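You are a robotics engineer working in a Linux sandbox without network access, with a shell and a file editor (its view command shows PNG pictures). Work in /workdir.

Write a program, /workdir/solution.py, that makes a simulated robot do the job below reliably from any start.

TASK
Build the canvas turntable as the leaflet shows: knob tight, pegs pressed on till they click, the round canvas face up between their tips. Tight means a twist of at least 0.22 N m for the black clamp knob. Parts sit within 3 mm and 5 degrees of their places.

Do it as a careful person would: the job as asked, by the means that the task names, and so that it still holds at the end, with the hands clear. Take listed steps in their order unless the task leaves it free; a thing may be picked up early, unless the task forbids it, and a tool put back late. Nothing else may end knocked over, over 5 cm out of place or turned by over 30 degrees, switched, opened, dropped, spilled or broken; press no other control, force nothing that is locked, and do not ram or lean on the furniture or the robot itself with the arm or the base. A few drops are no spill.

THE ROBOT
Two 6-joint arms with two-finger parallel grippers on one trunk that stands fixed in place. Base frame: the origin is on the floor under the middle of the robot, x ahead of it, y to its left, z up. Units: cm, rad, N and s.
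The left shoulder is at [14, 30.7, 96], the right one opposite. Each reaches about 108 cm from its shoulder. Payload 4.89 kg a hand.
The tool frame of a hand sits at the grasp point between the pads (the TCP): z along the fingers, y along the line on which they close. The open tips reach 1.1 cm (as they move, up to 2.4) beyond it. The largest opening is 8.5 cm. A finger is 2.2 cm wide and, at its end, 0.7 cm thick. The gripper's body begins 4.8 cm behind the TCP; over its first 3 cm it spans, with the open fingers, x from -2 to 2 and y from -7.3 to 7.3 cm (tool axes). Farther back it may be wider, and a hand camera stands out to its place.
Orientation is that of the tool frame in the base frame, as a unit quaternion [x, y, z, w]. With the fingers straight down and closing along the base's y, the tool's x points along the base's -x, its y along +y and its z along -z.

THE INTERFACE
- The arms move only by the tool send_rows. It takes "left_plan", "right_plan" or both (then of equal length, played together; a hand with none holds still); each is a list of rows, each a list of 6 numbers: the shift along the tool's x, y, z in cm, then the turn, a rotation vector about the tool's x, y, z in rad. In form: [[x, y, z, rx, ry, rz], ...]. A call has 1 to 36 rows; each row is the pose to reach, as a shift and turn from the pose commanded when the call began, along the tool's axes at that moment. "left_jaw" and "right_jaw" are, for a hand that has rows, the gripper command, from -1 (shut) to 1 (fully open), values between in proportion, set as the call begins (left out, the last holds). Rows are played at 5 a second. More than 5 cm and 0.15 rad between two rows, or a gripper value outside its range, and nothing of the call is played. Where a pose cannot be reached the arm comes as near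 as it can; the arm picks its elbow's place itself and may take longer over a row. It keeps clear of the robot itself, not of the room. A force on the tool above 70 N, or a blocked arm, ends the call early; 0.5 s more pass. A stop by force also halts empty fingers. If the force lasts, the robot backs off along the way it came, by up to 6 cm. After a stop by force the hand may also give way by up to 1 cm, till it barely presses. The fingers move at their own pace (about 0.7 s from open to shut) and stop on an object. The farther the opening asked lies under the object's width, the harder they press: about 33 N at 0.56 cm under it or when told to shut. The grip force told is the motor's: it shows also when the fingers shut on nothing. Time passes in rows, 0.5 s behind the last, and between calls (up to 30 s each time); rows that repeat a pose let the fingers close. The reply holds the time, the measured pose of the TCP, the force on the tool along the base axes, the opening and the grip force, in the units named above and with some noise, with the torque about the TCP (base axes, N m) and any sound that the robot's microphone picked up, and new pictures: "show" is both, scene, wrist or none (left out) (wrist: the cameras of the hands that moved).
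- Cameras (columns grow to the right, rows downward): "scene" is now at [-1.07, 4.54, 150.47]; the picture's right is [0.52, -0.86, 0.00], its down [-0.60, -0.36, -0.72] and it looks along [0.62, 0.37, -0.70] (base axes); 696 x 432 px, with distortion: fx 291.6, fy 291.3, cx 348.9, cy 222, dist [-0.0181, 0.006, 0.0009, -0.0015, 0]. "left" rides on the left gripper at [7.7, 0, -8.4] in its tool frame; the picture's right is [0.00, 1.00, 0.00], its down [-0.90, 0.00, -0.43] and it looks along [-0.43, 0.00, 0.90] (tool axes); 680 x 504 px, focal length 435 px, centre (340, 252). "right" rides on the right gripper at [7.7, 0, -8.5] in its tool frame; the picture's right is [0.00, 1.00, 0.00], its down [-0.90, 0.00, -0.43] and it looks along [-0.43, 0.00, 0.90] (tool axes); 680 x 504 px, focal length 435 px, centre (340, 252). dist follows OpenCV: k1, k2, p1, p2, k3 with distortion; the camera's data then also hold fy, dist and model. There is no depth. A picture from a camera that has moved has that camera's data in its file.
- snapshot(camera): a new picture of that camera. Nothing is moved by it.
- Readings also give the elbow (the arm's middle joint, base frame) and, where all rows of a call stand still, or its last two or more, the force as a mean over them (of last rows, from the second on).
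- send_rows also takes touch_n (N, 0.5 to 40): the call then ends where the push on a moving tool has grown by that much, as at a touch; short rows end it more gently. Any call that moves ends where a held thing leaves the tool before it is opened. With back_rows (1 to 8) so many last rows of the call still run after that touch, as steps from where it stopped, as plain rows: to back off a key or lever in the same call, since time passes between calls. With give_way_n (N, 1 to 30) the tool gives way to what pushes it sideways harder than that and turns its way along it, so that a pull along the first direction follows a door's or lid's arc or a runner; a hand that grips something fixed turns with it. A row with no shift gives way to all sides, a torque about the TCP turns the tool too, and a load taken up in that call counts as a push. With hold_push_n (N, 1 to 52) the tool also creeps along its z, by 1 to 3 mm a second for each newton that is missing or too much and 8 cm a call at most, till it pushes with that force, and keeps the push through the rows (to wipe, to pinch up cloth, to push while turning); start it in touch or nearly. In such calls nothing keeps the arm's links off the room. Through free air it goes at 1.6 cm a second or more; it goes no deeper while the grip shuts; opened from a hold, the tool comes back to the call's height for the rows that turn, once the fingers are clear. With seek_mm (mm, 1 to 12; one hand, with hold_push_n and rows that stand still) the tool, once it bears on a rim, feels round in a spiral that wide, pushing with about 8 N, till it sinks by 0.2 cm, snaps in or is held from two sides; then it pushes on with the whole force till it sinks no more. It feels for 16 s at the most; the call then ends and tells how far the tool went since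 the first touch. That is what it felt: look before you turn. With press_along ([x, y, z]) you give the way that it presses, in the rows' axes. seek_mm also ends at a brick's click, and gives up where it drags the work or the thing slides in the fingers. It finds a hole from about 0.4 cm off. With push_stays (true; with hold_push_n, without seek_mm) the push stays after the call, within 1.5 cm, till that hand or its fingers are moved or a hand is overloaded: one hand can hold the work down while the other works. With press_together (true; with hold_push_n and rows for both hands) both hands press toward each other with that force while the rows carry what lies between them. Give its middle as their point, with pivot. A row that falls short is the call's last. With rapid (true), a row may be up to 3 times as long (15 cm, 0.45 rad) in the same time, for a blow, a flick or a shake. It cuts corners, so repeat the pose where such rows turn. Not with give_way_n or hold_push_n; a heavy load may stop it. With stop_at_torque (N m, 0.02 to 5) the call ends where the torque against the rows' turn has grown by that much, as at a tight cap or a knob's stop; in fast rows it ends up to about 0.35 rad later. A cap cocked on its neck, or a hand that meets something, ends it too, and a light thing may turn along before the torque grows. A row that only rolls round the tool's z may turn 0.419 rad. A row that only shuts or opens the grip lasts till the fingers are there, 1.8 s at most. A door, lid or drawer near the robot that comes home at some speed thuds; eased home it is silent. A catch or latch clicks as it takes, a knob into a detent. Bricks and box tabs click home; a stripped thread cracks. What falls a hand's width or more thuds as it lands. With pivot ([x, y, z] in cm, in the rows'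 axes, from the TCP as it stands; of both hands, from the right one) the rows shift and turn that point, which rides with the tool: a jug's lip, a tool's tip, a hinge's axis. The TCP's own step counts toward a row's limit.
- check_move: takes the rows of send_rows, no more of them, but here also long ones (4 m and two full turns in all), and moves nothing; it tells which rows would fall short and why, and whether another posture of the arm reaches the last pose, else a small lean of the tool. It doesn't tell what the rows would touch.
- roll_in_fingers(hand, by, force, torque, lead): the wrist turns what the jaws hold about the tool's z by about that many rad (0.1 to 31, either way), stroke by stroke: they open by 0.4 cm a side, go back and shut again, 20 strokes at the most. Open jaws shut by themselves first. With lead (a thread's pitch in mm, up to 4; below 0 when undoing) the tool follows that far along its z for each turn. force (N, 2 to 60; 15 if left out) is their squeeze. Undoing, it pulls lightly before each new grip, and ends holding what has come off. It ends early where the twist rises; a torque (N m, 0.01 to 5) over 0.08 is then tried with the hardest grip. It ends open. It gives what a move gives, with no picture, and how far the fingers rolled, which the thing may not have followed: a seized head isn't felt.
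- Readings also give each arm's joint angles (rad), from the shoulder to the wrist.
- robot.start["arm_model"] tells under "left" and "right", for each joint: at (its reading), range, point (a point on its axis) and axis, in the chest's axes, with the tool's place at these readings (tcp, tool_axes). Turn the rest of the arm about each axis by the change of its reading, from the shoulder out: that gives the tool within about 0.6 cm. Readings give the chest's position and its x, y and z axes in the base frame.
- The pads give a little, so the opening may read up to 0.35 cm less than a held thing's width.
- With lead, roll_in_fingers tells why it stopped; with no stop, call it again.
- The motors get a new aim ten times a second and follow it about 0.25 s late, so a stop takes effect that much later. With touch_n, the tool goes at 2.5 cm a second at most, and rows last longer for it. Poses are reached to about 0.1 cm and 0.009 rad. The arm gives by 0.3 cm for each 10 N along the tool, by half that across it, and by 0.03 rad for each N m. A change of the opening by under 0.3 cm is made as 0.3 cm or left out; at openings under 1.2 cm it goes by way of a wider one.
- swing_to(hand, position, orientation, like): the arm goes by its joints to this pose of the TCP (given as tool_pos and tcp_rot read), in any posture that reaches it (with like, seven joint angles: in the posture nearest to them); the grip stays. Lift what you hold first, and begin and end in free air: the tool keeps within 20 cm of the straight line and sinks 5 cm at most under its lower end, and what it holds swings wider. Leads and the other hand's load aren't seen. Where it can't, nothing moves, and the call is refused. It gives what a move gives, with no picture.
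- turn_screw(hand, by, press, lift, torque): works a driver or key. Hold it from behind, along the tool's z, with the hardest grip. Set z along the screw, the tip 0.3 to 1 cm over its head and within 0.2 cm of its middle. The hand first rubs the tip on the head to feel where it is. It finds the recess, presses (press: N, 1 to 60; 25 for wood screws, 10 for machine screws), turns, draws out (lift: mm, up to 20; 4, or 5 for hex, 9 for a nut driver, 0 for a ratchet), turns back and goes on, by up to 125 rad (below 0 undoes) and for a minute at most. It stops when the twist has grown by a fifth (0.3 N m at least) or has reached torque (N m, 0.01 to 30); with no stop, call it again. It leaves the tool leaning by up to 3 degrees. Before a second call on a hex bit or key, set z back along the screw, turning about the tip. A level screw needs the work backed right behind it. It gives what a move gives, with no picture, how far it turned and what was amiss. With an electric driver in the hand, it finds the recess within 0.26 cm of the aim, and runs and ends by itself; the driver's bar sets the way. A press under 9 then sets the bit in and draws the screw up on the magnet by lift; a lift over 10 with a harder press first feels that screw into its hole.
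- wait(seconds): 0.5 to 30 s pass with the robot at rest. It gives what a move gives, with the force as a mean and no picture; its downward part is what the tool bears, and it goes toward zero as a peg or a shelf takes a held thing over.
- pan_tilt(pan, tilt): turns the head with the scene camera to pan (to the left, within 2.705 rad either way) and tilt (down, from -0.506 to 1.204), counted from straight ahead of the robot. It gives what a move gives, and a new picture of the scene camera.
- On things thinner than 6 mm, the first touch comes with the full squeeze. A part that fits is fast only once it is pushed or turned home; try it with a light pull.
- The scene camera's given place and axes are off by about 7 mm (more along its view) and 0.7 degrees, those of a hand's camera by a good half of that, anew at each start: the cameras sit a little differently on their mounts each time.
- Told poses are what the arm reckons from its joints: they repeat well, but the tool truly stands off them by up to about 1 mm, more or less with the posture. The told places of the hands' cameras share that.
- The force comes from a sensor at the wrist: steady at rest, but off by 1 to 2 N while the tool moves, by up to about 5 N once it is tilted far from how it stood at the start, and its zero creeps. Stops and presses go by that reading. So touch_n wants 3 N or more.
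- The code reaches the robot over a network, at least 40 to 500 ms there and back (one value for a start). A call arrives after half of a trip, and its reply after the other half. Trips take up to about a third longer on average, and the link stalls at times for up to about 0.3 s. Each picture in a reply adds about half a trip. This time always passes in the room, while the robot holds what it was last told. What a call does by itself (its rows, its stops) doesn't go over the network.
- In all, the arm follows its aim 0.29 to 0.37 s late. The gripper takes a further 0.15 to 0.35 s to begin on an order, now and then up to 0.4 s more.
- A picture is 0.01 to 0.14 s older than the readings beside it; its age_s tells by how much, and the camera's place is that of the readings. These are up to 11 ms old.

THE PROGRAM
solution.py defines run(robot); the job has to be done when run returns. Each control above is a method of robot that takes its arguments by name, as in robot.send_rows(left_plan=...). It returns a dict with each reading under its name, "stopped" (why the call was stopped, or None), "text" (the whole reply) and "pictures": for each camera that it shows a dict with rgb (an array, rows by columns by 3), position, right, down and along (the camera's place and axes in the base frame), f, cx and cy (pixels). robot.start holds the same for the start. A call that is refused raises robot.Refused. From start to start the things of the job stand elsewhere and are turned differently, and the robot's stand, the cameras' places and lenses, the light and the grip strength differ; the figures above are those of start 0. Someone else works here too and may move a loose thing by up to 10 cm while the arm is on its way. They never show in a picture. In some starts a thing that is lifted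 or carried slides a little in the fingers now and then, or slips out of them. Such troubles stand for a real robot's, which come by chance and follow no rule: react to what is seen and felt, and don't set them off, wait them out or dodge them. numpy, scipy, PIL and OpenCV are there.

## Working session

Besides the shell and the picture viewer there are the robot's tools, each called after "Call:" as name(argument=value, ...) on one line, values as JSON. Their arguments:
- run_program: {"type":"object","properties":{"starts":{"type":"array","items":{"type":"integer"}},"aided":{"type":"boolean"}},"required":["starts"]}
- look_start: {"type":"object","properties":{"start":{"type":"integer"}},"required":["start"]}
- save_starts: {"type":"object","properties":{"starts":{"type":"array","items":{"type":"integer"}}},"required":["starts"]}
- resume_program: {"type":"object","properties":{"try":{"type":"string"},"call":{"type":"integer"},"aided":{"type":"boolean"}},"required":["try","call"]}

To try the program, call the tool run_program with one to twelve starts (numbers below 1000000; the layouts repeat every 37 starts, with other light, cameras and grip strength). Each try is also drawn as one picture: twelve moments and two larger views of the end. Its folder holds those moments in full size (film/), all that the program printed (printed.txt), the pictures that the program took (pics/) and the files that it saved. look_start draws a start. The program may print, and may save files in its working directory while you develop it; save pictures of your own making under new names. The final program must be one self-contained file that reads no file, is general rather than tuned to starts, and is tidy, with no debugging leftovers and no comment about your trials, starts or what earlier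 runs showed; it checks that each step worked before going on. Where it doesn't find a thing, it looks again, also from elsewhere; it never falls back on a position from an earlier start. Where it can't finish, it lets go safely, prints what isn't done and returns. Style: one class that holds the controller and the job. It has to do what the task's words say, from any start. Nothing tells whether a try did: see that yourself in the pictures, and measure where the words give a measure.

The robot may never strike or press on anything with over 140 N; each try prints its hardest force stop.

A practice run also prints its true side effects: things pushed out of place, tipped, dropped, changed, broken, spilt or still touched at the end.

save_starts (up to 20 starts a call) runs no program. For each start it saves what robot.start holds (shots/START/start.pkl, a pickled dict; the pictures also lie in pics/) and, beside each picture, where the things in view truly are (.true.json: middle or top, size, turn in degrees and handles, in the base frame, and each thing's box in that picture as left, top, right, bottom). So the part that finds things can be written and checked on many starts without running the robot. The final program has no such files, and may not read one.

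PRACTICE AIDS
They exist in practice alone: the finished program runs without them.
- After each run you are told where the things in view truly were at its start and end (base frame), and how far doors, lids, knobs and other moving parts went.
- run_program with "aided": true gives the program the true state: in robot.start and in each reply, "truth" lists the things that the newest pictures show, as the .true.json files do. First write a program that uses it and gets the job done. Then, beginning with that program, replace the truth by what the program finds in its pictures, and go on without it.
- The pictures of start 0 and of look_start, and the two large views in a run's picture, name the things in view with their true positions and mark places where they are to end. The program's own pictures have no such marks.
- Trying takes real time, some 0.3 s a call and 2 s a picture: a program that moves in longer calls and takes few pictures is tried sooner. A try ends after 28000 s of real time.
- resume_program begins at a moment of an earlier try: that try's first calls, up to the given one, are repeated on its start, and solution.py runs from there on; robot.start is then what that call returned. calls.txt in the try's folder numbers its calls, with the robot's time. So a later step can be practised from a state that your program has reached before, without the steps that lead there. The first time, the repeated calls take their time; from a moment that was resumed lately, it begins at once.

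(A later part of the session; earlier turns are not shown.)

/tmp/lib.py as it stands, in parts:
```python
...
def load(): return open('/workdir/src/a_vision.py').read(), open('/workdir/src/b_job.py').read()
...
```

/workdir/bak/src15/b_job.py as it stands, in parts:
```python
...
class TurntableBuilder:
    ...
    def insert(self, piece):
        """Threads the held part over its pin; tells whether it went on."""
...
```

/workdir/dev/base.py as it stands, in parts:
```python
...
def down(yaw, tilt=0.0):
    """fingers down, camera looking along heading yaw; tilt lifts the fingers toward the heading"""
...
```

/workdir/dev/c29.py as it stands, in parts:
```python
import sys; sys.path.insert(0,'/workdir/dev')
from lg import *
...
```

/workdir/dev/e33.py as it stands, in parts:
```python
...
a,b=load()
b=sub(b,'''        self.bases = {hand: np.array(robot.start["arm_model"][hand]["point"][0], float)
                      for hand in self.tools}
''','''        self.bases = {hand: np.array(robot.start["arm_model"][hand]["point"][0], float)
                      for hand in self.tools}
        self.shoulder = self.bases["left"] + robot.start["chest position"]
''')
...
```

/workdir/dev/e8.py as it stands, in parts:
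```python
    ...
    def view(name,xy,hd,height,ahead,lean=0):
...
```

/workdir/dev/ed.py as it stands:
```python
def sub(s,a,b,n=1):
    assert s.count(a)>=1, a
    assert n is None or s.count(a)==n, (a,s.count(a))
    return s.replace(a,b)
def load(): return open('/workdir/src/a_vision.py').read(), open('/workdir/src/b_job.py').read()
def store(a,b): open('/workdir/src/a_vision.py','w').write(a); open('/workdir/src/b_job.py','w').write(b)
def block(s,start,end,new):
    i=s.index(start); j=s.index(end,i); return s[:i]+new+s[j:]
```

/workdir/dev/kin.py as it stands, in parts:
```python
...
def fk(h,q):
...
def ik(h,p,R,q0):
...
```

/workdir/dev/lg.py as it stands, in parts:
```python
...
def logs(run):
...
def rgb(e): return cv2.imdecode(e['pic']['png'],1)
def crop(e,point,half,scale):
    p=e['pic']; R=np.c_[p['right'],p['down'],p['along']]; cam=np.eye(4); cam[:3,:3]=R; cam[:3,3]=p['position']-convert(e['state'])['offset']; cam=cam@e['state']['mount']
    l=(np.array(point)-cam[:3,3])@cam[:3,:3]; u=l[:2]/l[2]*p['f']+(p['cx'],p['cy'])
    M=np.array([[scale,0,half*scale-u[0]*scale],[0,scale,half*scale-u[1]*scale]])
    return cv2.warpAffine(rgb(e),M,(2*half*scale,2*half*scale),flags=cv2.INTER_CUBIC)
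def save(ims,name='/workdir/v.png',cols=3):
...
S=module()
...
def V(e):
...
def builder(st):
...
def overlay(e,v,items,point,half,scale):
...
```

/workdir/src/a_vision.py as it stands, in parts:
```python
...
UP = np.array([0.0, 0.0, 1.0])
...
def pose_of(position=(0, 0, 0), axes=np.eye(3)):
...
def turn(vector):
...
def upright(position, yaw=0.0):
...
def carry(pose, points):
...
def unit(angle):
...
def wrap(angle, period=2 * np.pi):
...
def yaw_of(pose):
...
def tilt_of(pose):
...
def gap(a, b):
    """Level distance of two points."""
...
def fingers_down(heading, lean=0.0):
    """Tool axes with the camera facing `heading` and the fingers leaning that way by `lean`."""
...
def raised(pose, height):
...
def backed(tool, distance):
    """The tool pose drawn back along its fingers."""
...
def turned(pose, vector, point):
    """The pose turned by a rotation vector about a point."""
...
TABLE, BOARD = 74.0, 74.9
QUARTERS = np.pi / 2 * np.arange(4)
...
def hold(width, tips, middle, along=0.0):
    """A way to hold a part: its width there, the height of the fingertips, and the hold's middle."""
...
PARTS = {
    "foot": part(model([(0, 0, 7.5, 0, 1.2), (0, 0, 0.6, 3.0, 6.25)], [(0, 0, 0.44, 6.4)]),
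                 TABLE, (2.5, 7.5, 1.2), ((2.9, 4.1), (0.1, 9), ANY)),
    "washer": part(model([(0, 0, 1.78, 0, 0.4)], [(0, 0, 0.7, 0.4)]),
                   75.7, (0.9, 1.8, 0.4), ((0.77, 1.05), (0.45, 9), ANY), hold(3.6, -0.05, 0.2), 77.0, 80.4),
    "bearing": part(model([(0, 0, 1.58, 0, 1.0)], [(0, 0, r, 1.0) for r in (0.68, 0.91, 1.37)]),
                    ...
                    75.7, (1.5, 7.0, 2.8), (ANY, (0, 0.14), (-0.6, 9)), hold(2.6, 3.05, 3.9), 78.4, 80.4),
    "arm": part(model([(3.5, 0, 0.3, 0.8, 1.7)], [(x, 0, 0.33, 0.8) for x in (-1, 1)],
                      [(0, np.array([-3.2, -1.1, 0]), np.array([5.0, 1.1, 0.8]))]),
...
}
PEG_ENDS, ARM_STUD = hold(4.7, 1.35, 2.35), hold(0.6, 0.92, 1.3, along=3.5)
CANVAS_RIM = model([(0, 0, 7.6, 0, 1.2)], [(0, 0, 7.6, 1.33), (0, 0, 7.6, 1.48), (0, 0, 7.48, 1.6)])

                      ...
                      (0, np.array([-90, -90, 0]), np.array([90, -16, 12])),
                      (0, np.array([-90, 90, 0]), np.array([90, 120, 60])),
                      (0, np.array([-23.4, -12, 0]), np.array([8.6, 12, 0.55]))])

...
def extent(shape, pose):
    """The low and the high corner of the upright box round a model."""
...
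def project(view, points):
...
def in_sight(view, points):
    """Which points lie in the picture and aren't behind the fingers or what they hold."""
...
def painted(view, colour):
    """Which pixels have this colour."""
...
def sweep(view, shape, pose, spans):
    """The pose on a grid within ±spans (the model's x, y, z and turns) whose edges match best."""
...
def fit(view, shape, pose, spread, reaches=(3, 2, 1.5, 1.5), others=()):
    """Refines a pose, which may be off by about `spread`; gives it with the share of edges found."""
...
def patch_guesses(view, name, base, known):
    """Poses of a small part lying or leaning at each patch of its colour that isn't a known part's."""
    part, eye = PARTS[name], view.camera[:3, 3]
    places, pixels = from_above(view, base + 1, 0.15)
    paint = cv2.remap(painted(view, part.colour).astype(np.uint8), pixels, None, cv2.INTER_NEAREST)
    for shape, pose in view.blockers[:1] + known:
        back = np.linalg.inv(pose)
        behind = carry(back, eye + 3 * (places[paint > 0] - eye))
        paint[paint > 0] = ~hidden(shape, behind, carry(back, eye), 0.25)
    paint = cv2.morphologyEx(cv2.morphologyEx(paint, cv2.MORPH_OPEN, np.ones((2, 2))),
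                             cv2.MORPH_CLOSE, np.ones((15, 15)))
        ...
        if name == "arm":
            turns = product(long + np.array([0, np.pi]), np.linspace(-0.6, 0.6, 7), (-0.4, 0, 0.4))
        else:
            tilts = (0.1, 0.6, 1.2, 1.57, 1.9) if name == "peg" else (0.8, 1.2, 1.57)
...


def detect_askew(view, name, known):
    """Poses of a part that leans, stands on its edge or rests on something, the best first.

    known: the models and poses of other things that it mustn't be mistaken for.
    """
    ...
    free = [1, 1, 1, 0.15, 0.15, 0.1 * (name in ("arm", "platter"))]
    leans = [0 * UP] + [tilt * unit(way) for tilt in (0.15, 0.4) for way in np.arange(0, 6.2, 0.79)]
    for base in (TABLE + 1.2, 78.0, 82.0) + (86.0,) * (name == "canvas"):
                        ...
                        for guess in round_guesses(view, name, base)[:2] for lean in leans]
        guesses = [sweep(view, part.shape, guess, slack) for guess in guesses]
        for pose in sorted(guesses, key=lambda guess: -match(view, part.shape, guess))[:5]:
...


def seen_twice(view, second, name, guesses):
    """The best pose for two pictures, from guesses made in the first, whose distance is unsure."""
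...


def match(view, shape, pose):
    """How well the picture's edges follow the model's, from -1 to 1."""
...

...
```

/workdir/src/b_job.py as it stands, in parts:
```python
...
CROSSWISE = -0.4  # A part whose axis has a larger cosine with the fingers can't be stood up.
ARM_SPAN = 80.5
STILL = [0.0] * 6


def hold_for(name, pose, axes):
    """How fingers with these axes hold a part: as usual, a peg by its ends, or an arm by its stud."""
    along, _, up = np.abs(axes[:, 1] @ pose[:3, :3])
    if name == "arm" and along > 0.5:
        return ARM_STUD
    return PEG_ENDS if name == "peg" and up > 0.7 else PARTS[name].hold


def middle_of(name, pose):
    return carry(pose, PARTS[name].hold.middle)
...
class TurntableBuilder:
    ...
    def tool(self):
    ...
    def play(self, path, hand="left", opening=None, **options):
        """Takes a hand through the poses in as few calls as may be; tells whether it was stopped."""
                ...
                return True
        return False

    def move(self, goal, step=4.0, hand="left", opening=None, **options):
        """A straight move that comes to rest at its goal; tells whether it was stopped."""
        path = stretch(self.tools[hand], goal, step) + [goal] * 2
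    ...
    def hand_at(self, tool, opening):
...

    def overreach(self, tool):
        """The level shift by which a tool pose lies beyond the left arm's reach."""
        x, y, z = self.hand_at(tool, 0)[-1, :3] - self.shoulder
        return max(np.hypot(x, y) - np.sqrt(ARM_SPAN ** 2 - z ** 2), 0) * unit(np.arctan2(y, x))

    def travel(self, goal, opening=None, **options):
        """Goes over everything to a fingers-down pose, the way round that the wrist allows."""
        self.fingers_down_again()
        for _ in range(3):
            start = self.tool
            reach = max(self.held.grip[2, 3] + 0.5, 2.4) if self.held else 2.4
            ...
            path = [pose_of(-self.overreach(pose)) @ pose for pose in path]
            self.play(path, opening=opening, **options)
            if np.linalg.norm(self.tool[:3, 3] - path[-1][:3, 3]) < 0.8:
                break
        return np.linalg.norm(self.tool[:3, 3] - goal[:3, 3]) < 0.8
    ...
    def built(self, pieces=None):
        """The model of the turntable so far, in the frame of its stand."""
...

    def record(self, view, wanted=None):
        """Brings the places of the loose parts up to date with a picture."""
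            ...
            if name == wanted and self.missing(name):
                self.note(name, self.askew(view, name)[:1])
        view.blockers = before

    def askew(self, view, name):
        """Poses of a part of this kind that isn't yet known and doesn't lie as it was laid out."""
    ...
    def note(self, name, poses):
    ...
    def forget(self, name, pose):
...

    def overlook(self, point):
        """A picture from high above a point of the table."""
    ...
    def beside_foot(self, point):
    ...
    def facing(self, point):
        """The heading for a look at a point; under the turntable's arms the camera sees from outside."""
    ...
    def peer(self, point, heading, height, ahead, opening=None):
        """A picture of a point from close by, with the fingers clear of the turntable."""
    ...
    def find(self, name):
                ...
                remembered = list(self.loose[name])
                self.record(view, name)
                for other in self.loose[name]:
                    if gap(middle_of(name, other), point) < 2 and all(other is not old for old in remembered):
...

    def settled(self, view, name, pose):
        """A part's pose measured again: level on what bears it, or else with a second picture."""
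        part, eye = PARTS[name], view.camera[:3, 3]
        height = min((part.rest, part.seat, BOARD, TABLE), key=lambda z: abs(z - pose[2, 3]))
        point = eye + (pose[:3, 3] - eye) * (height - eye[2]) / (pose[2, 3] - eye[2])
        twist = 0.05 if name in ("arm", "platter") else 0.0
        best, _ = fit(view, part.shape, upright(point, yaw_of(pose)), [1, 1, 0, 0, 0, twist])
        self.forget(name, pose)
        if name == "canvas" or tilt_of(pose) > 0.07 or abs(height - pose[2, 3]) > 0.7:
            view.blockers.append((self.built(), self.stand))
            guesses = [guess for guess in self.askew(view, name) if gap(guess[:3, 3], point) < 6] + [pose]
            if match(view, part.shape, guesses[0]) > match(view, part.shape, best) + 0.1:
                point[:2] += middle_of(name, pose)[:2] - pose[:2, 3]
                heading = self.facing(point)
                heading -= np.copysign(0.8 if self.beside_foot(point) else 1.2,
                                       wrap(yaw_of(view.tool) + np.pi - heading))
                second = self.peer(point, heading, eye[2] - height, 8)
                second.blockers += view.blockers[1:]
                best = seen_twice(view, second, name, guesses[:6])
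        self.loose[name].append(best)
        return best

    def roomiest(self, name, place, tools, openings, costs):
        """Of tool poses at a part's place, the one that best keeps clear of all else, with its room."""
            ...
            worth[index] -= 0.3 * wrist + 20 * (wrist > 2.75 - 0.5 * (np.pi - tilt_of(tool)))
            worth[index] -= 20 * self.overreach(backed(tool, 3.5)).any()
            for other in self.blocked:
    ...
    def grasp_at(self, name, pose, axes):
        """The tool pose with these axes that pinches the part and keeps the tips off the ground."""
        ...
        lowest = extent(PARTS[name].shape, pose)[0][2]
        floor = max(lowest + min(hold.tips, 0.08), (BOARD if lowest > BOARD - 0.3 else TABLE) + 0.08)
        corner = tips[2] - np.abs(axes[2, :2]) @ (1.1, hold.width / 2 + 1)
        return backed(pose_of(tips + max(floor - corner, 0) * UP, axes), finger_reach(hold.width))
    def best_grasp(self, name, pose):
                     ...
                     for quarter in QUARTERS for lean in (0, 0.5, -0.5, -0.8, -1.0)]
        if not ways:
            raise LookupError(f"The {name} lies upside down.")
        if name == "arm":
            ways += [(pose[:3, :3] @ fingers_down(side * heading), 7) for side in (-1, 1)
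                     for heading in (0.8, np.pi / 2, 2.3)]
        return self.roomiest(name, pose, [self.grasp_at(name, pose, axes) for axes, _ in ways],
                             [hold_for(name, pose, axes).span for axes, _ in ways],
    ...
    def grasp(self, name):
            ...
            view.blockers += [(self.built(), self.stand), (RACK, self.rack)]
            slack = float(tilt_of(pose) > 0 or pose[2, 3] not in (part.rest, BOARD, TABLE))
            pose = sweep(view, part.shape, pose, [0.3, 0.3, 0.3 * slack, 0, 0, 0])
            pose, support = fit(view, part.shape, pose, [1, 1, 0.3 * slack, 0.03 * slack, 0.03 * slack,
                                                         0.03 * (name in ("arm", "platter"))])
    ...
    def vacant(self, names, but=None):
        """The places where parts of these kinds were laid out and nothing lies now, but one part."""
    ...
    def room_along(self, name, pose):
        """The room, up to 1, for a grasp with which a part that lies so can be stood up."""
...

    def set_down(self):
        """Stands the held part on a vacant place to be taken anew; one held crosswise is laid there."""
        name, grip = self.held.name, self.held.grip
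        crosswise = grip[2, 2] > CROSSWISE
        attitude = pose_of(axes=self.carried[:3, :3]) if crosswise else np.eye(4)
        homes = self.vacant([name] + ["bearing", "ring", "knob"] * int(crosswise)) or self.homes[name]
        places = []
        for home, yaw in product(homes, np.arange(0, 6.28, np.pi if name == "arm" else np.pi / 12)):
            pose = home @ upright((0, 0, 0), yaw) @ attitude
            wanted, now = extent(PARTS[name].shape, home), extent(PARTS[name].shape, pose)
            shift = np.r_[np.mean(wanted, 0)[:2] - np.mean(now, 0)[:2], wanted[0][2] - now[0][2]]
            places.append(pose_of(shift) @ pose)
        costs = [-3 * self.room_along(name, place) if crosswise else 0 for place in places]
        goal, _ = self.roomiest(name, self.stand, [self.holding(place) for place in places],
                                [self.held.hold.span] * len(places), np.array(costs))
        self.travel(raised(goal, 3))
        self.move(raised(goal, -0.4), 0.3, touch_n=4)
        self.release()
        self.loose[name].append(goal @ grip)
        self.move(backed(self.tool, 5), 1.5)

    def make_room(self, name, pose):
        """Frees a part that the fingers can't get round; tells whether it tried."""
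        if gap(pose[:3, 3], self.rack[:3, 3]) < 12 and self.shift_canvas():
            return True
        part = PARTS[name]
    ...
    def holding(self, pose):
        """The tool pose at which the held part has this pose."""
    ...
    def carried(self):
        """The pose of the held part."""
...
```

View /workdir/v.png

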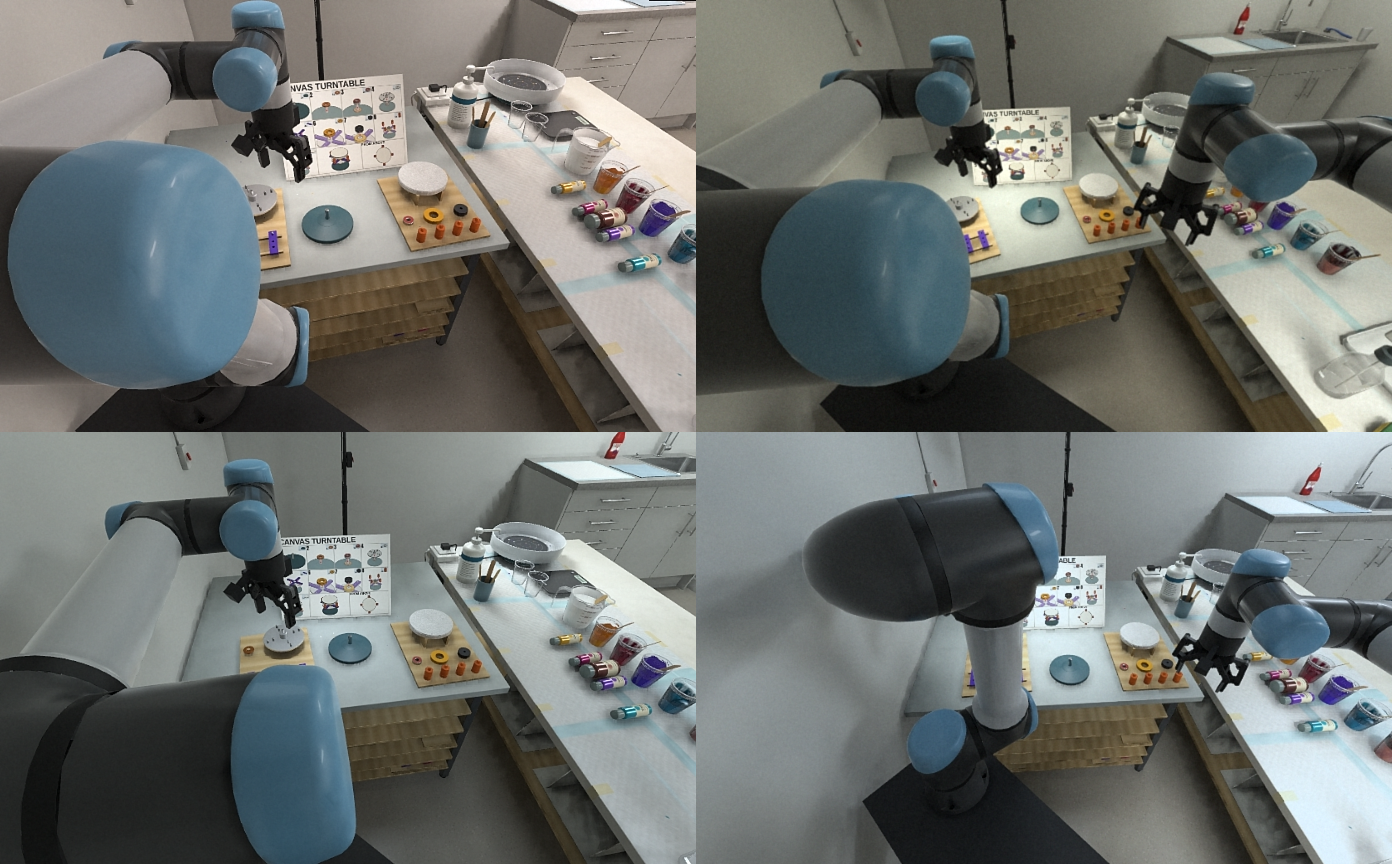

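```bash
cd /workdir && cat > dev/c30.py <<'E'
import sys; sys.path.insert(0,'/workdir/dev')
from lg import *
import kin, pickle
for n,p in ((93,(38.83,80.29,85.59)),(103,(38.68,80.28,85.56))):
    st=pickle.load(open(f'runs/028_start103/state{n}.pkl','rb')); b=builder(st)
    print(b.rack[:3,3],np.degrees(S.yaw_of(b.rack)),b.rails[:3,3],np.degrees(S.yaw_of(b.rails)))
    g=S.backed(st['blocked'][-1],3.5); print('goal',g[:3,3],g[:3,2]); print(b.hand_at(g,5)[-3:])
    print('in rack',S.carry(np.linalg.inv(b.rack),b.hand_at(g,5)[-3:,:3]))
    q,err=kin.ik('left',g[:3,3],g[:3,:3],[0.8,0,0,2,1.6,1.57,-1.8]); print(q,err); P=kin.fk('left',q)[2]; print(P); print(P@S.unit(np.radians(135)))
    print('balls along wall normal',b.hand_at(g,5)[-3:,:3]@S.unit(np.radians(135)))
# wall seen from the overlook pictures
L=logs('028_start103'); ims=[]
for n in L:
    e=L[n]
    if 'overlook' in e['where'] and e['pic']['position'][1]>70:
        v=V(e); t=np.arange(0,70,0.1); P=S.upright((0,0,74),np.radians(45))
        pl=np.dstack(np.broadcast_arrays(50+t[:,None],-10+t[None,:],0)); px=S.project(v,S.carry(P,pl)).astype(np.float32)
        im=cv2.remap(rgb(e),px,None,cv2.INTER_LINEAR)
        for k in range(0,70,10): cv2.putText(im,str(k-10),(k*10,15),0,0.5,(255,0,0)); cv2.line(im,(k*10,0),(k*10,30),(255,0,0)); cv2.putText(im,str(k+50),(0,k*10),0,0.5,(255,0,0))
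        ims.append(im)
save(ims[-4:],cols=2)
E
python3 dev/c30.py
```

```text
[86.39 35.58 74.  ] 47.319321066545115 [36.73 64.47 74.  ] 45.05357131023939
goal [41.34 78.94 81.  ] [ 0.54 -0.31 -0.78]
[[ 28.32  86.51  99.94   6.  ]
 [ 26.45  77.01 102.45   6.  ]
 [ 13.99  79.47 102.45   6.  ]]
in rack [[ -1.93  77.22  25.94]
 [-10.18  72.15  28.45]
 [-16.82  82.98  28.45]]
[-1.38  0.4   0.    2.15  2.3   0.94 -1.99] 2.4585440171685955e-14
[[  6.    42.    96.  ]
 [ 19.54  39.36  96.  ]
 [ 19.54  39.36  96.  ]
 [  9.86  58.15 135.12]
 [ 14.    79.44 102.47]
 [ 26.47  77.01 102.47]
 [ 33.7   83.38  92.12]]
[25.46 14.01 14.01 34.15 46.27 35.74 35.13]
balls along wall normal [41.15 35.76 46.3 ]
[86.39 35.58 74.  ] 47.319321066545115 [36.73 64.47 74.  ] 45.05357131023939
goal [41.28 78.93 80.91] [ 0.54 -0.31 -0.78]
[[ 28.1   86.41  99.78   6.  ]
 [ 26.27  76.9  102.27   6.  ]
 [ 13.79  79.3  102.27   6.  ]]
in rack [[ -2.15  77.31  25.78]
 [-10.39  72.21  28.27]
 [-17.07  83.01  28.27]]
[-1.37  1.01  0.    1.2   4.76 -0.98 -2.17] 10.237217198161943
[[  6.    42.    96.  ]
 [ 19.53  39.29  96.  ]
 [ 19.53  39.29  96.  ]
 [ 13.75  77.2  118.52]
 [ 19.92 108.    95.06]
 [ 32.37 105.51  95.06]
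 [ 35.33  91.74  93.73]]
[25.46 13.97 13.97 44.87 62.28 51.72 39.89]
balls along wall normal [41.23 35.8  46.32]
```

View /workdir/v.png

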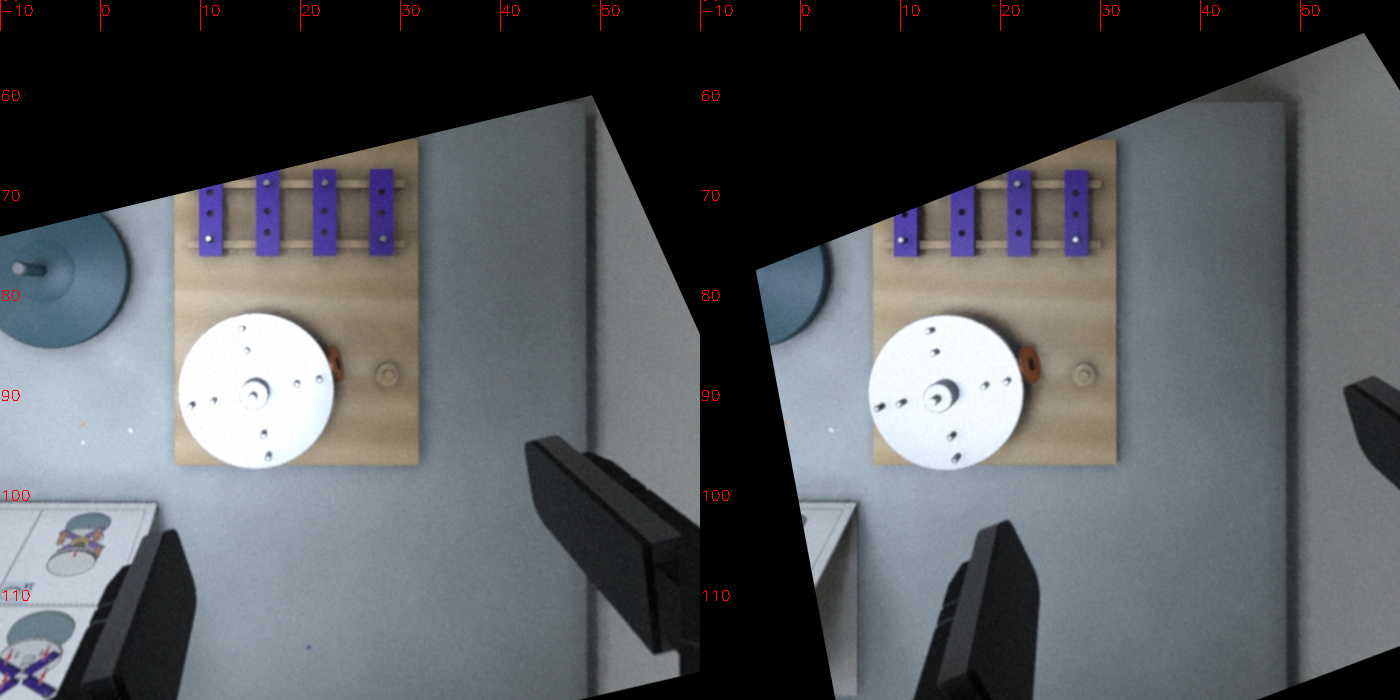

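```bash
cd /workdir && cp -r src bak/src28 && cat > dev/e35.py <<'E'
import sys; sys.path.insert(0,'/workdir/dev')
from ed import *
a,b=load()
# ---- vision
a=sub(a,"PEG_ENDS, ARM_STUD = hold(4.7, 1.35, 2.35), hold(0.6, 0.92, 1.3, along=3.5)\n",
 "PEG_ENDS, ARM_STUD, ARM_FACES = hold(4.7, 1.35, 2.35), hold(0.6, 0.92, 1.3, along=3.5), hold(0.8, 0.1, 0.4)\n")
a=sub(a,'''                      (0, np.array([-90, 90, 0]), np.array([90, 120, 60])),
''','')
a=sub(a,"[(x, 0, 0.33, 0.8) for x in (-1, 1)],","[(x, 0, 0.33, z) for x in (-1, 1) for z in (0, 0.8)],")
a=sub(a,"np.linspace(-0.6, 0.6, 7), (-0.4, 0, 0.4))","np.linspace(-0.6, 0.6, 7),\n                            (-1.57, -0.4, 0, 0.4, 1.57))")
a=sub(a,"def detect_askew(view, name, known):","def detect_askew(view, name, known, hints):")
a=sub(a,"known: the models and poses of other things that it mustn't be mistaken for.","known: the models and poses of other things that it mustn't be mistaken for; hints: likely poses.")
a=sub(a,"for tilt in (0.15, 0.4) for way","for tilt in (0.15, 0.35, 0.55) for way")
a=sub(a,"guesses = [sweep(view, part.shape, guess, slack) for guess in guesses]","guesses = [sweep(view, part.shape, guess, slack) for guess in guesses + hints]")
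a=block(a,"def seen_twice(","def match(",'''def at_height(view, pose, height):
    """The pose shifted along the line of sight to this height."""
    ray = pose[:3, 3] - view.camera[:3, 3]
    return pose_of(ray * (height - pose[2, 3]) / ray[2]) @ pose


def levelled(view, name, pose, height):
    """The pose of a part that is seen about here, if it lies level at this height."""
    guess = upright(np.r_[at_height(view, pose, height)[:2, 3], height], yaw_of(pose))
    return fit(view, PARTS[name].shape, guess, [1, 1, 0, 0, 0, 0.05 * (name in ("arm", "platter"))])[0]


def seen_twice(view, second, name, guesses):
    """The best pose for two pictures, from guesses made in the first, whose distance is unsure.

    A part is taken to lie level, and on the table or a board, unless another pose fits clearly better.
    """
    part, found = PARTS[name], []
    free = [1, 1, 1, 0.15, 0.15, 0.1 * (name in ("arm", "platter"))]

    def worth(pose):
        return match(view, part.shape, pose) + match(second, part.shape, pose)

    for guess in guesses:
        ray = guess[:3, 3] - view.camera[:3, 3]
        pose = max((pose_of(share * ray) @ guess for share in np.arange(-0.15, 0.15, 0.006)),
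                   key=lambda trial: match(second, part.shape, trial))
        for reaches in ((6, 5, 4, 3), (3, 2, 1.5, 1.5)):
            pose, _ = fit(view, part.shape, pose, free, reaches, [second])
        found.append(pose)
    best = max(found, key=worth)
    options = [(0.0, best), (0.08, levelled(view, name, best, best[2, 3]))]
    options += [(0.14, levelled(view, name, pose, height)) for pose in (best, guesses[-1])
                for height in (part.rest, part.seat, BOARD, TABLE)]
    _, best = max(options, key=lambda option: option[0] + worth(option[1]))
    return flipped_if_bare(view, best) if name == "arm" else best


def flipped_if_bare(view, pose):
    """An arm's pose, turned over if the picture shows plain paint where its stud would be."""
    stud = carry(pose, [(3.5, 0, height) for height in (1.3, 1.5, 1.7)])
    if tilt_of(pose) < 0.8 and in_sight(view, stud).all():
        columns, rows = project(view, stud).round().astype(int).T
        if painted(view, PARTS["arm"].colour)[rows, columns].all():
            return turned(pose, np.pi * pose[:3, 0], carry(pose, 0.4 * UP))
    return pose


''')
# ---- job
b=sub(b,"ARM_SPAN = 80.5\n","ARM_SPAN, WALL = 80.5, 25.5  # How far the wrist may go from the shoulder, and to the left of the rails.\n")
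b=block(b,"def hold_for(","def middle_of",'''def hold_for(name, pose, axes):
    """How fingers with these axes hold a part: by its sides as usual, or in one of the other ways."""
    along, _, up = np.abs(axes[:, 1] @ pose[:3, :3])
    if name in ("arm", "peg") and up > 0.7:
        return ARM_FACES if name == "arm" else PEG_ENDS
    return ARM_STUD if name == "arm" and along > 0.5 else PARTS[name].hold


''')
b=block(b,"    def overreach(","    def travel(",'''    def overreach(self, tool):
        """The level shift by which a tool pose lies beyond the left arm's reach or too near the wall."""
        wrist = self.hand_at(tool, 0)[-3:, :3]
        x, y, z = wrist[-1] - self.shoulder
        shift = max(np.hypot(x, y) - np.sqrt(ARM_SPAN ** 2 - z ** 2), 0) * unit(np.arctan2(y, x))
        if self.rails is not None:
            shift += max(carry(np.linalg.inv(self.rails), wrist)[:, 1].max() - WALL, 0) * self.rails[:3, 1]
        return shift

''')
b=sub(b,'''            self.play(path, opening=opening, **options)
            if np.linalg.norm(self.tool[:3, 3] - path[-1][:3, 3]) < 0.8:
''','''            stopped = self.play(path, opening=opening, **options)
            if stopped or np.linalg.norm(self.tool[:3, 3] - path[-1][:3, 3]) < 0.8:
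''')
b=sub(b,"self.overreach(backed(tool, 3.5)).any()","self.overreach(backed(tool, 4)).any()")
b=sub(b,"def record(self, view, wanted=None):","def record(self, view, wanted=None, hints=()):")
b=sub(b,"self.note(name, self.askew(view, name)[:1])","self.note(name, self.askew(view, name, hints)[:1])")
b=sub(b,"def askew(self, view, name):","def askew(self, view, name, hints):")
b=sub(b,"detect_askew(view, name, known)","detect_askew(view, name, known, list(hints))")
b=sub(b,"                self.record(view, name)\n                for other","                self.record(view, name, [pose])\n                for other")
b=block(b,"    def settled(","    def roomiest(",'''    def settled(self, view, name, pose):
        """A part's pose measured again; one that doesn't lie as it was laid out takes a second picture."""
        part = PARTS[name]
        best = levelled(view, name, pose, part.rest)
        self.forget(name, pose)
        if (tilt_of(pose) > 0.07 or abs(pose[2, 3] - part.rest) > 0.7
                or all(gap(best[:3, 3], home[:3, 3]) > 0.6 for home in self.homes[name])):
            view.blockers.append((self.built(), self.stand))
            point = middle_of(name, pose) - part.hold.middle
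            guesses = [guess for guess in self.askew(view, name, [pose]) if gap(guess[:3, 3], point) < 6]
            heading = self.facing(point)
            heading -= np.copysign(0.8 if self.beside_foot(point) else 1.2,
                                   wrap(yaw_of(view.tool) + np.pi - heading))
            second = self.peer(point, heading, view.camera[2, 3] - point[2], 8)
            second.blockers += view.blockers[1:]
            best = seen_twice(view, second, name, guesses[:5] + [pose])
        self.loose[name].append(best)
        return best

''')
b=sub(b,'''        floor = max(lowest + min(hold.tips, 0.08), (BOARD if lowest > BOARD - 0.3 else TABLE) + 0.08)
''','''        floor = max(lowest + (min(hold.tips, 0.08) if pose[2, 3] == PARTS[name].rest else 0.1),
                    (BOARD if lowest > BOARD - 0.3 else TABLE) + 0.08)
''')
b=sub(b,'''        if not ways:
            raise LookupError(f"The {name} lies upside down.")
        if name == "arm":
            ways += [(pose[:3, :3] @ fingers_down(side * heading), 7) for side in (-1, 1)
                     for heading in (0.8, np.pi / 2, 2.3)]
''','''        if name == "arm" and tilt_of(pose) < 0.9:
            ways += [(pose[:3, :3] @ fingers_down(side * heading), 7) for side in (-1, 1)
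                     for heading in (0.8, np.pi / 2, 2.3)]
        elif name == "arm":
            roll = max(QUARTERS[1:], key=lambda angle: pose[2, :3] @ turn((angle, 0, 0))[:, 2])
            rolled = pose[:3, :3] @ turn((roll, 0, 0))
            ways = [(rolled @ fingers_down(heading, lean), 0) for heading in (0, np.pi)
                    for lean in ((-0.9, -0.7, 0.7) if roll == np.pi else (0,))]
        if not ways:
            raise LookupError(f"The {name} lies upside down.")
''')
b=sub(b,'''            slack = float(tilt_of(pose) > 0 or pose[2, 3] not in (part.rest, BOARD, TABLE))
            pose = sweep(view, part.shape, pose, [0.3, 0.3, 0.3 * slack, 0, 0, 0])
''','''            slack, height = float(tilt_of(pose) > 0), pose[2, 3]
            pose = sweep(view, part.shape, pose, [0.3, 0.3, 0.3 * slack, 0, 0, 0])
''')
b=sub(b,'''                return False
            goal = self.grasp_at(name, pose, self.tool[:3, :3])
''','''                return False
            pose = at_height(view, pose, height)
            goal = self.grasp_at(name, pose, self.tool[:3, :3])
''')
b=block(b,"    def set_down(","        self.travel(raised(goal, 3))",'''    def set_down(self):
        """Stands the held part on a vacant place to be taken anew.

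        One that is held crosswise is laid there; an arm is then tipped so far that it falls face up.
        """
        name, grip = self.held.name, self.held.grip
        crosswise = grip[2, 2] > CROSSWISE
        attitude = pose_of(axes=self.carried[:3, :3]) if crosswise else np.eye(4)
        homes = self.vacant([name] + ["bearing", "ring", "knob"] * int(crosswise)) or self.homes[name]
        if name == "arm" and crosswise:
            way = np.cross(-grip[2, :3], UP)
            rest = np.arccos(-grip[2, 2]) - (0.75 if self.held.hold is ARM_FACES else 1.0)
            attitude = pose_of(axes=turn(rest * way / np.linalg.norm(way)))
            homes = [self.rails @ upright((9, 0, BOARD - TABLE), np.pi / 2)]
        step = np.pi if name == "arm" and not crosswise else np.pi / 12
        places = []
        for home, yaw in product(homes, np.arange(0, 6.28, step)):
            pose = home @ upright((0, 0, 0), yaw) @ attitude
            wanted, now = extent(PARTS[name].shape, home), extent(PARTS[name].shape, pose)
            shift = np.r_[np.mean(wanted, 0)[:2] - np.mean(now, 0)[:2], wanted[0][2] - now[0][2]]
            places.append(pose_of(shift) @ pose)
        costs = [-3 * self.room_along(name, place) if crosswise and name != "arm" else 0 for place in places]
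        goal, _ = self.roomiest(name, self.stand, [self.holding(place) for place in places],
                                [self.held.hold.span] * len(places), np.array(costs))
''')
store(a,b)
E
python3 dev/e35.py && cat > dev/c31.py <<'E'
import sys; sys.path.insert(0,'/workdir/dev')
from lg import *
import time
def show(p): return f'{p[:3,3]} tilt {np.degrees(S.tilt_of(p)):.0f}'
def truth(e,name,p): 
    t=[x for x in e['truth'] or [] if x['name'].endswith(' '+name)]
    return min([(x['centre'],x['tilt']) for x in t],key=lambda x:np.linalg.norm(x[0]-p[:3,3]),default=None)
# two-view cases
import glob,os
for run in sorted(glob.glob('runs/02[0458]_*')):
    run=os.path.basename(run)
    if not os.path.exists(f'runs/{run}/log.pk'): continue
    L=logs(run); ks=sorted(L)
    for i,k in enumerate(ks):
        e=L[k]
        if 'settled' in e['where']:
            e0=L[ks[i-1]]; name=e['state']['to_do'][0]; b=builder(e0['state']); v=V(e0); v2=V(e)
            t0=time.time(); old=[p for p in b.loose[name]]
            hint=min(old,key=b.turn_of) if old else None
            if hint is None: continue
            b.forget(name,hint); b.record(v,name,[hint])
            c=[p for p in b.loose[name] if S.gap(S.middle_of(name,p),S.middle_of(name,hint))<2]
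            if not c: print(run,k,name,'not found'); continue
            b.peer=lambda *a,**k: v2
            p=b.settled(v,name,c[0]); m=np.mean(S.extent(S.PARTS[name].shape,p),0)
            print(run,k,name,show(p),'mid',m,truth(e,name,p),round(time.time()-t0,1),flush=True)
E
timeout 560 python3 dev/c31.py
```

```text
020_start54 287 peg [79.15 15.24 74.9 ] tilt 0 mid [79.15 15.24 76.75] ([79.1, 15.3, 77.2], 0) 1.6
020_start54 295 peg [79.21 15.23 74.9 ] tilt 0 mid [79.21 15.23 76.75] ([79.1, 15.3, 77.2], 0) 1.5
020_start54 303 peg [79.21 15.22 74.9 ] tilt 0 mid [79.21 15.22 76.75] ([79.1, 15.3, 77.2], 0) 1.5
024_start57 282 peg [51.38 57.17 75.19] tilt 90 mid [52.53 58.62 75.2 ] ([52.9, 59.1, 75.2], 90) 3.0
024_start57 312 peg [51.57 57.03 75.17] tilt 89 mid [52.71 58.49 75.21] ([53.1, 58.9, 75.2], 90) 3.4
024_start57 327 peg [62.45 42.74 75.21] tilt 90 mid [63.9  41.59 75.22] ([64.4, 41.3, 75.2], 90) 4.3
025_start57 293 peg [51.39 57.18 75.27] tilt 90 mid [52.54 58.63 75.26] ([52.9, 59.1, 75.2], 90) 2.0
025_start57 309 peg [62.45 42.73 75.17] tilt 91 mid [63.9  41.58 75.15] ([64.4, 41.3, 75.2], 90) 4.3
025_start57 371 peg [75.27 17.94 76.  ] tilt 88 mid [75.54 19.77 76.05] ([75.7, 20.2, 76.1], 90) 3.9
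028_start100 214 arm [37.03 59.79 76.57] tilt 33 mid [37.44 60.2  77.37] ([36.9, 59.7, 76.7], 87) 5.9
028_start100 222 arm [38.88 61.32 74.9 ] tilt 0 mid [38.14 60.82 75.75] ([36.9, 59.7, 76.7], 87) 5.3
028_start100 230 arm [36.03 59.34 76.82] tilt 10 mid [36.72 59.79 77.69] ([36.9, 59.7, 76.7], 87) 5.1
028_start100 238 arm [36.02 59.33 76.84] tilt 10 mid [36.7  59.78 77.72] ([36.9, 59.7, 76.7], 87) 4.9
028_start100 246 arm [36.   59.34 76.82] tilt 10 mid [36.68 59.78 77.69] ([36.9, 59.7, 76.7], 87) 5.0
028_start100 254 arm [36.03 59.34 76.8 ] tilt 11 mid [36.71 59.78 77.68] ([36.9, 59.7, 76.7], 87) 5.3
028_start100 296 arm [36.65 59.04 75.39] tilt 17 mid [37.31 59.59 76.12] ([36.9, 59.7, 76.7], 87) 8.0
028_start101 103 washer [65.19 53.91 76.41] tilt 17 mid [65.24 53.91 76.6 ] ([65.1, 53.9, 76.6], 16) 3.0
028_start102 168 ring [74.19 39.52 76.83] tilt 90 mid [73.77 39.95 76.83] ([73.8, 39.9, 76.9], 90) 3.5
028_start102 178 ring [74.18 39.55 77.05] tilt 90 mid [73.76 39.98 77.04] ([73.8, 39.9, 76.9], 90) 3.4
028_start102 359 peg [63.95 48.24 81.23] tilt 0 mid [63.95 48.24 83.08] ([64.0, 48.2, 83.5], 0) 2.7
028_start102 424 canvas [77.99 49.01 74.49] tilt 4 mid [77.95 49.06 75.29] ([78.0, 49.0, 75.3], 176) 2.0
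028_start103 39 washer [46.74 73.02 78.48] tilt 0 mid [46.74 73.02 78.68] ([46.7, 72.9, 78.7], 0) 3.1
028_start103 53 washer [45.57 74.19 78.43] tilt 0 mid [45.57 74.19 78.63] ([45.6, 74.1, 78.7], 0) 3.0
028_start103 66 washer [44.54 74.77 78.54] tilt 0 mid [44.54 74.77 78.74] ([44.5, 74.7, 78.7], 0) 3.1
028_start103 87 washer [44.47 77.12 76.63] tilt 73 mid [44.31 77.22 76.68] ([44.3, 77.1, 76.6], 73) 2.2
028_start103 97 washer [44.45 77.13 76.56] tilt 73 mid [44.28 77.23 76.62] ([44.3, 77.1, 76.6], 73) 2.1
028_start103 107 washer [44.43 77.11 76.68] tilt 74 mid [44.26 77.2  76.73] ([44.3, 77.1, 76.6], 73) 2.1
028_start103 178 platter [53.21 71.33 75.32] tilt 14 mid [53.6  70.89 78.49] ([53.7, 70.7, 78.3], 14) 12.8
028_start107 322 peg [80.09 41.26 76.11] tilt 93 mid [78.69 42.46 76.03] ([78.3, 42.8, 76.1], 92) 3.9
028_start107 338 peg [73.42 32.21 76.07] tilt 91 mid [71.57 32.07 76.04] ([71.2, 32.1, 76.1], 90) 3.9
```

```bash
cd /workdir && cat > dev/c32.py <<'E'
import sys; sys.path.insert(0,'/workdir/dev')
from lg import *
L=logs('028_start100'); ims=[]
sh=S.PARTS['arm'].shape
for n in (146,150,212,214,220,222):
    e=L[n]; v=V(e); b=builder(e['state']); b.loose['arm']=[]
    print(n,e['where'],[(x['centre'],x['yaw'],x['tilt']) for x in e['truth'] if x['name'].endswith(' arm') and x['centre'][2]<80])
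    ps=b.askew(v,'arm',[])
    for p in ps[:4]: print('   ',p[:3,3],p[2,:3],round(S.match(v,sh,p),2))
    ims.append(overlay(e,v,[(sh,p) for p in ps[:1]],(36.9,59.7,76.7),100,2))
save(ims)
E
python3 dev/c32.py
```

```text
146 overlook<find<grasp [([36.9, 59.7, 76.7], -146.0, 87)]
    [38.6  59.41 79.17] [-0.44  0.88  0.17] 0.79
    [38.48 59.39 78.86] [-0.36  0.92  0.17] 0.77
    [38.18 59.14 78.43] [-0.15  0.98  0.08] 0.75
    [38.95 59.31 80.77] [-0.44  0.88  0.17] 0.75
150 overlook<find<grasp [([36.9, 59.7, 76.7], -146.0, 87)]
    [38.07 59.56 76.4 ] [-0.17  0.98  0.06] 0.77
    [38.07 59.61 76.3 ] [0.01 1.   0.05] 0.73
    [38.44 59.41 77.26] [-0.05  1.    0.06] 0.64
    [36.69 58.18 76.99] [ 0.1  -0.99  0.07] 0.61
212 peer<find<grasp [([36.9, 59.7, 76.7], -146.0, 87)]
    [35.93 59.33 77.69] [ 0.47 -0.17  0.87] 0.44
    [37.53 59.8  75.09] [ 0.52 -0.17  0.84] 0.42
    [35.96 59.35 77.68] [ 0.41 -0.17  0.9 ] 0.41
214 peer<settled<find [([36.9, 59.7, 76.7], -146.0, 87)]
    [36.67 58.51 76.43] [ 0.17 -0.98  0.05] 0.62
    [36.66 59.32 75.18] [0.03 0.42 0.91] 0.42
    [38.08 60.42 75.24] [-0.11 -0.42  0.9 ] 0.42
    [36.65 59.38 75.07] [0.05 0.42 0.91] 0.42
220 peer<find<grasp [([36.9, 59.7, 76.7], -146.0, 87)]
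    [38.09 60.69 78.08] [-0.53 -0.03  0.85] 0.42
    [38.65 61.12 76.77] [-0.59 -0.02  0.81] 0.41
    [36.03 59.4  74.84] [0.23 0.02 0.97] 0.41
    [37.52 60.4  75.35] [0.5  0.03 0.87] 0.4
222 peer<settled<find [([36.9, 59.7, 76.7], -146.0, 87)]
    [36.01 59.38 77.51] [-0.15 -0.35  0.92] 0.47
    [37.97 59.45 75.05] [-0.11  0.35  0.93] 0.47
    [38.01 59.22 74.43] [0.   0.34 0.94] 0.46
    [36.45 58.5  74.86] [ 0.14 -0.35  0.93] 0.46
```

View /workdir/v.png

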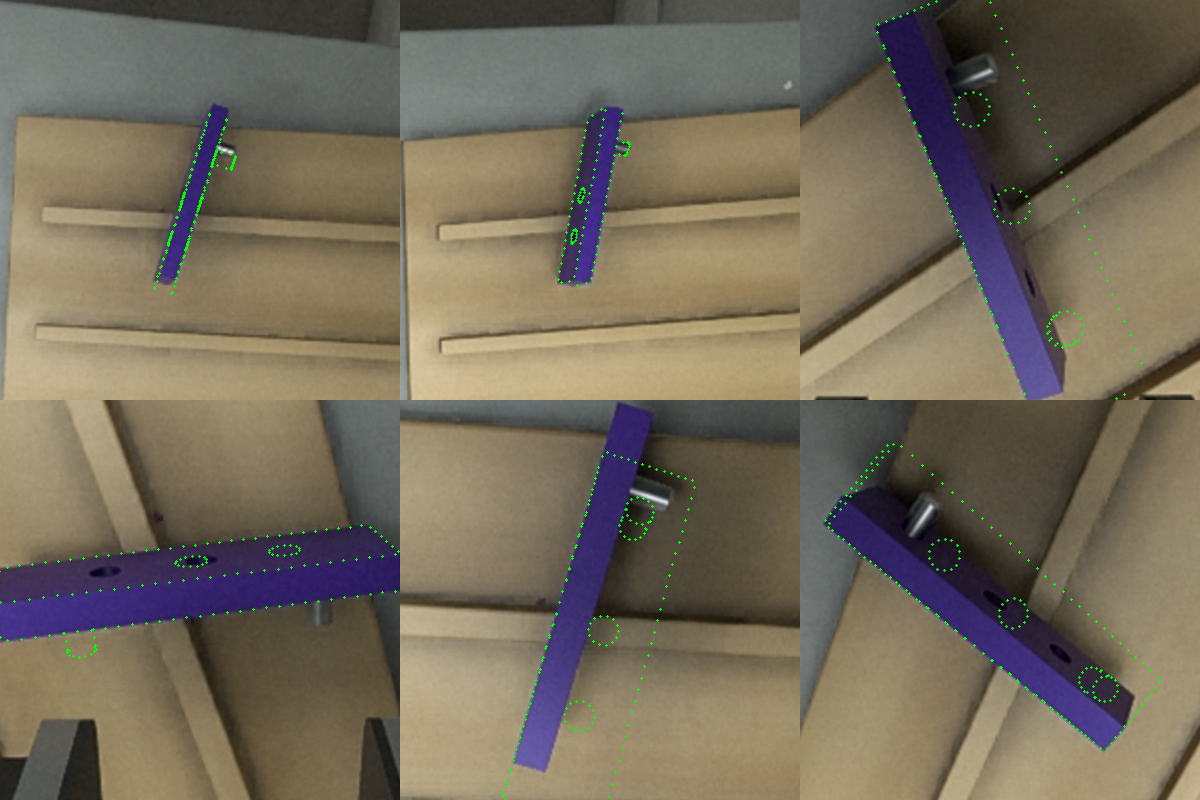

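```bash
cd /workdir; ls; cat mk.sh; wc -l src/*.py; ls bak; ls runs 2>/dev/null | tail -5
```

```text
__pycache__
bak
dev
mk.sh
pics
runs
shots
solution.py
src
start0
tab.py
v.png
v2.png
v3.png
#!/bin/sh
cd /workdir
if [ "$1" = final ]; then cat src/a_vision.py src/b_job.py > solution.py; else cat src/a_vision.py src/b_job.py src/c_dev.py $2 > solution.py; fi
python3 -m py_compile solution.py && wc -l solution.py
  647 src/a_vision.py
 1123 src/b_job.py
   98 src/c_dev.py
 1868 total
solution27.py
src14
src15
src16
src17
src20
src24
src27
src28
028_start103
028_start104
028_start105
028_start106
028_start107
```

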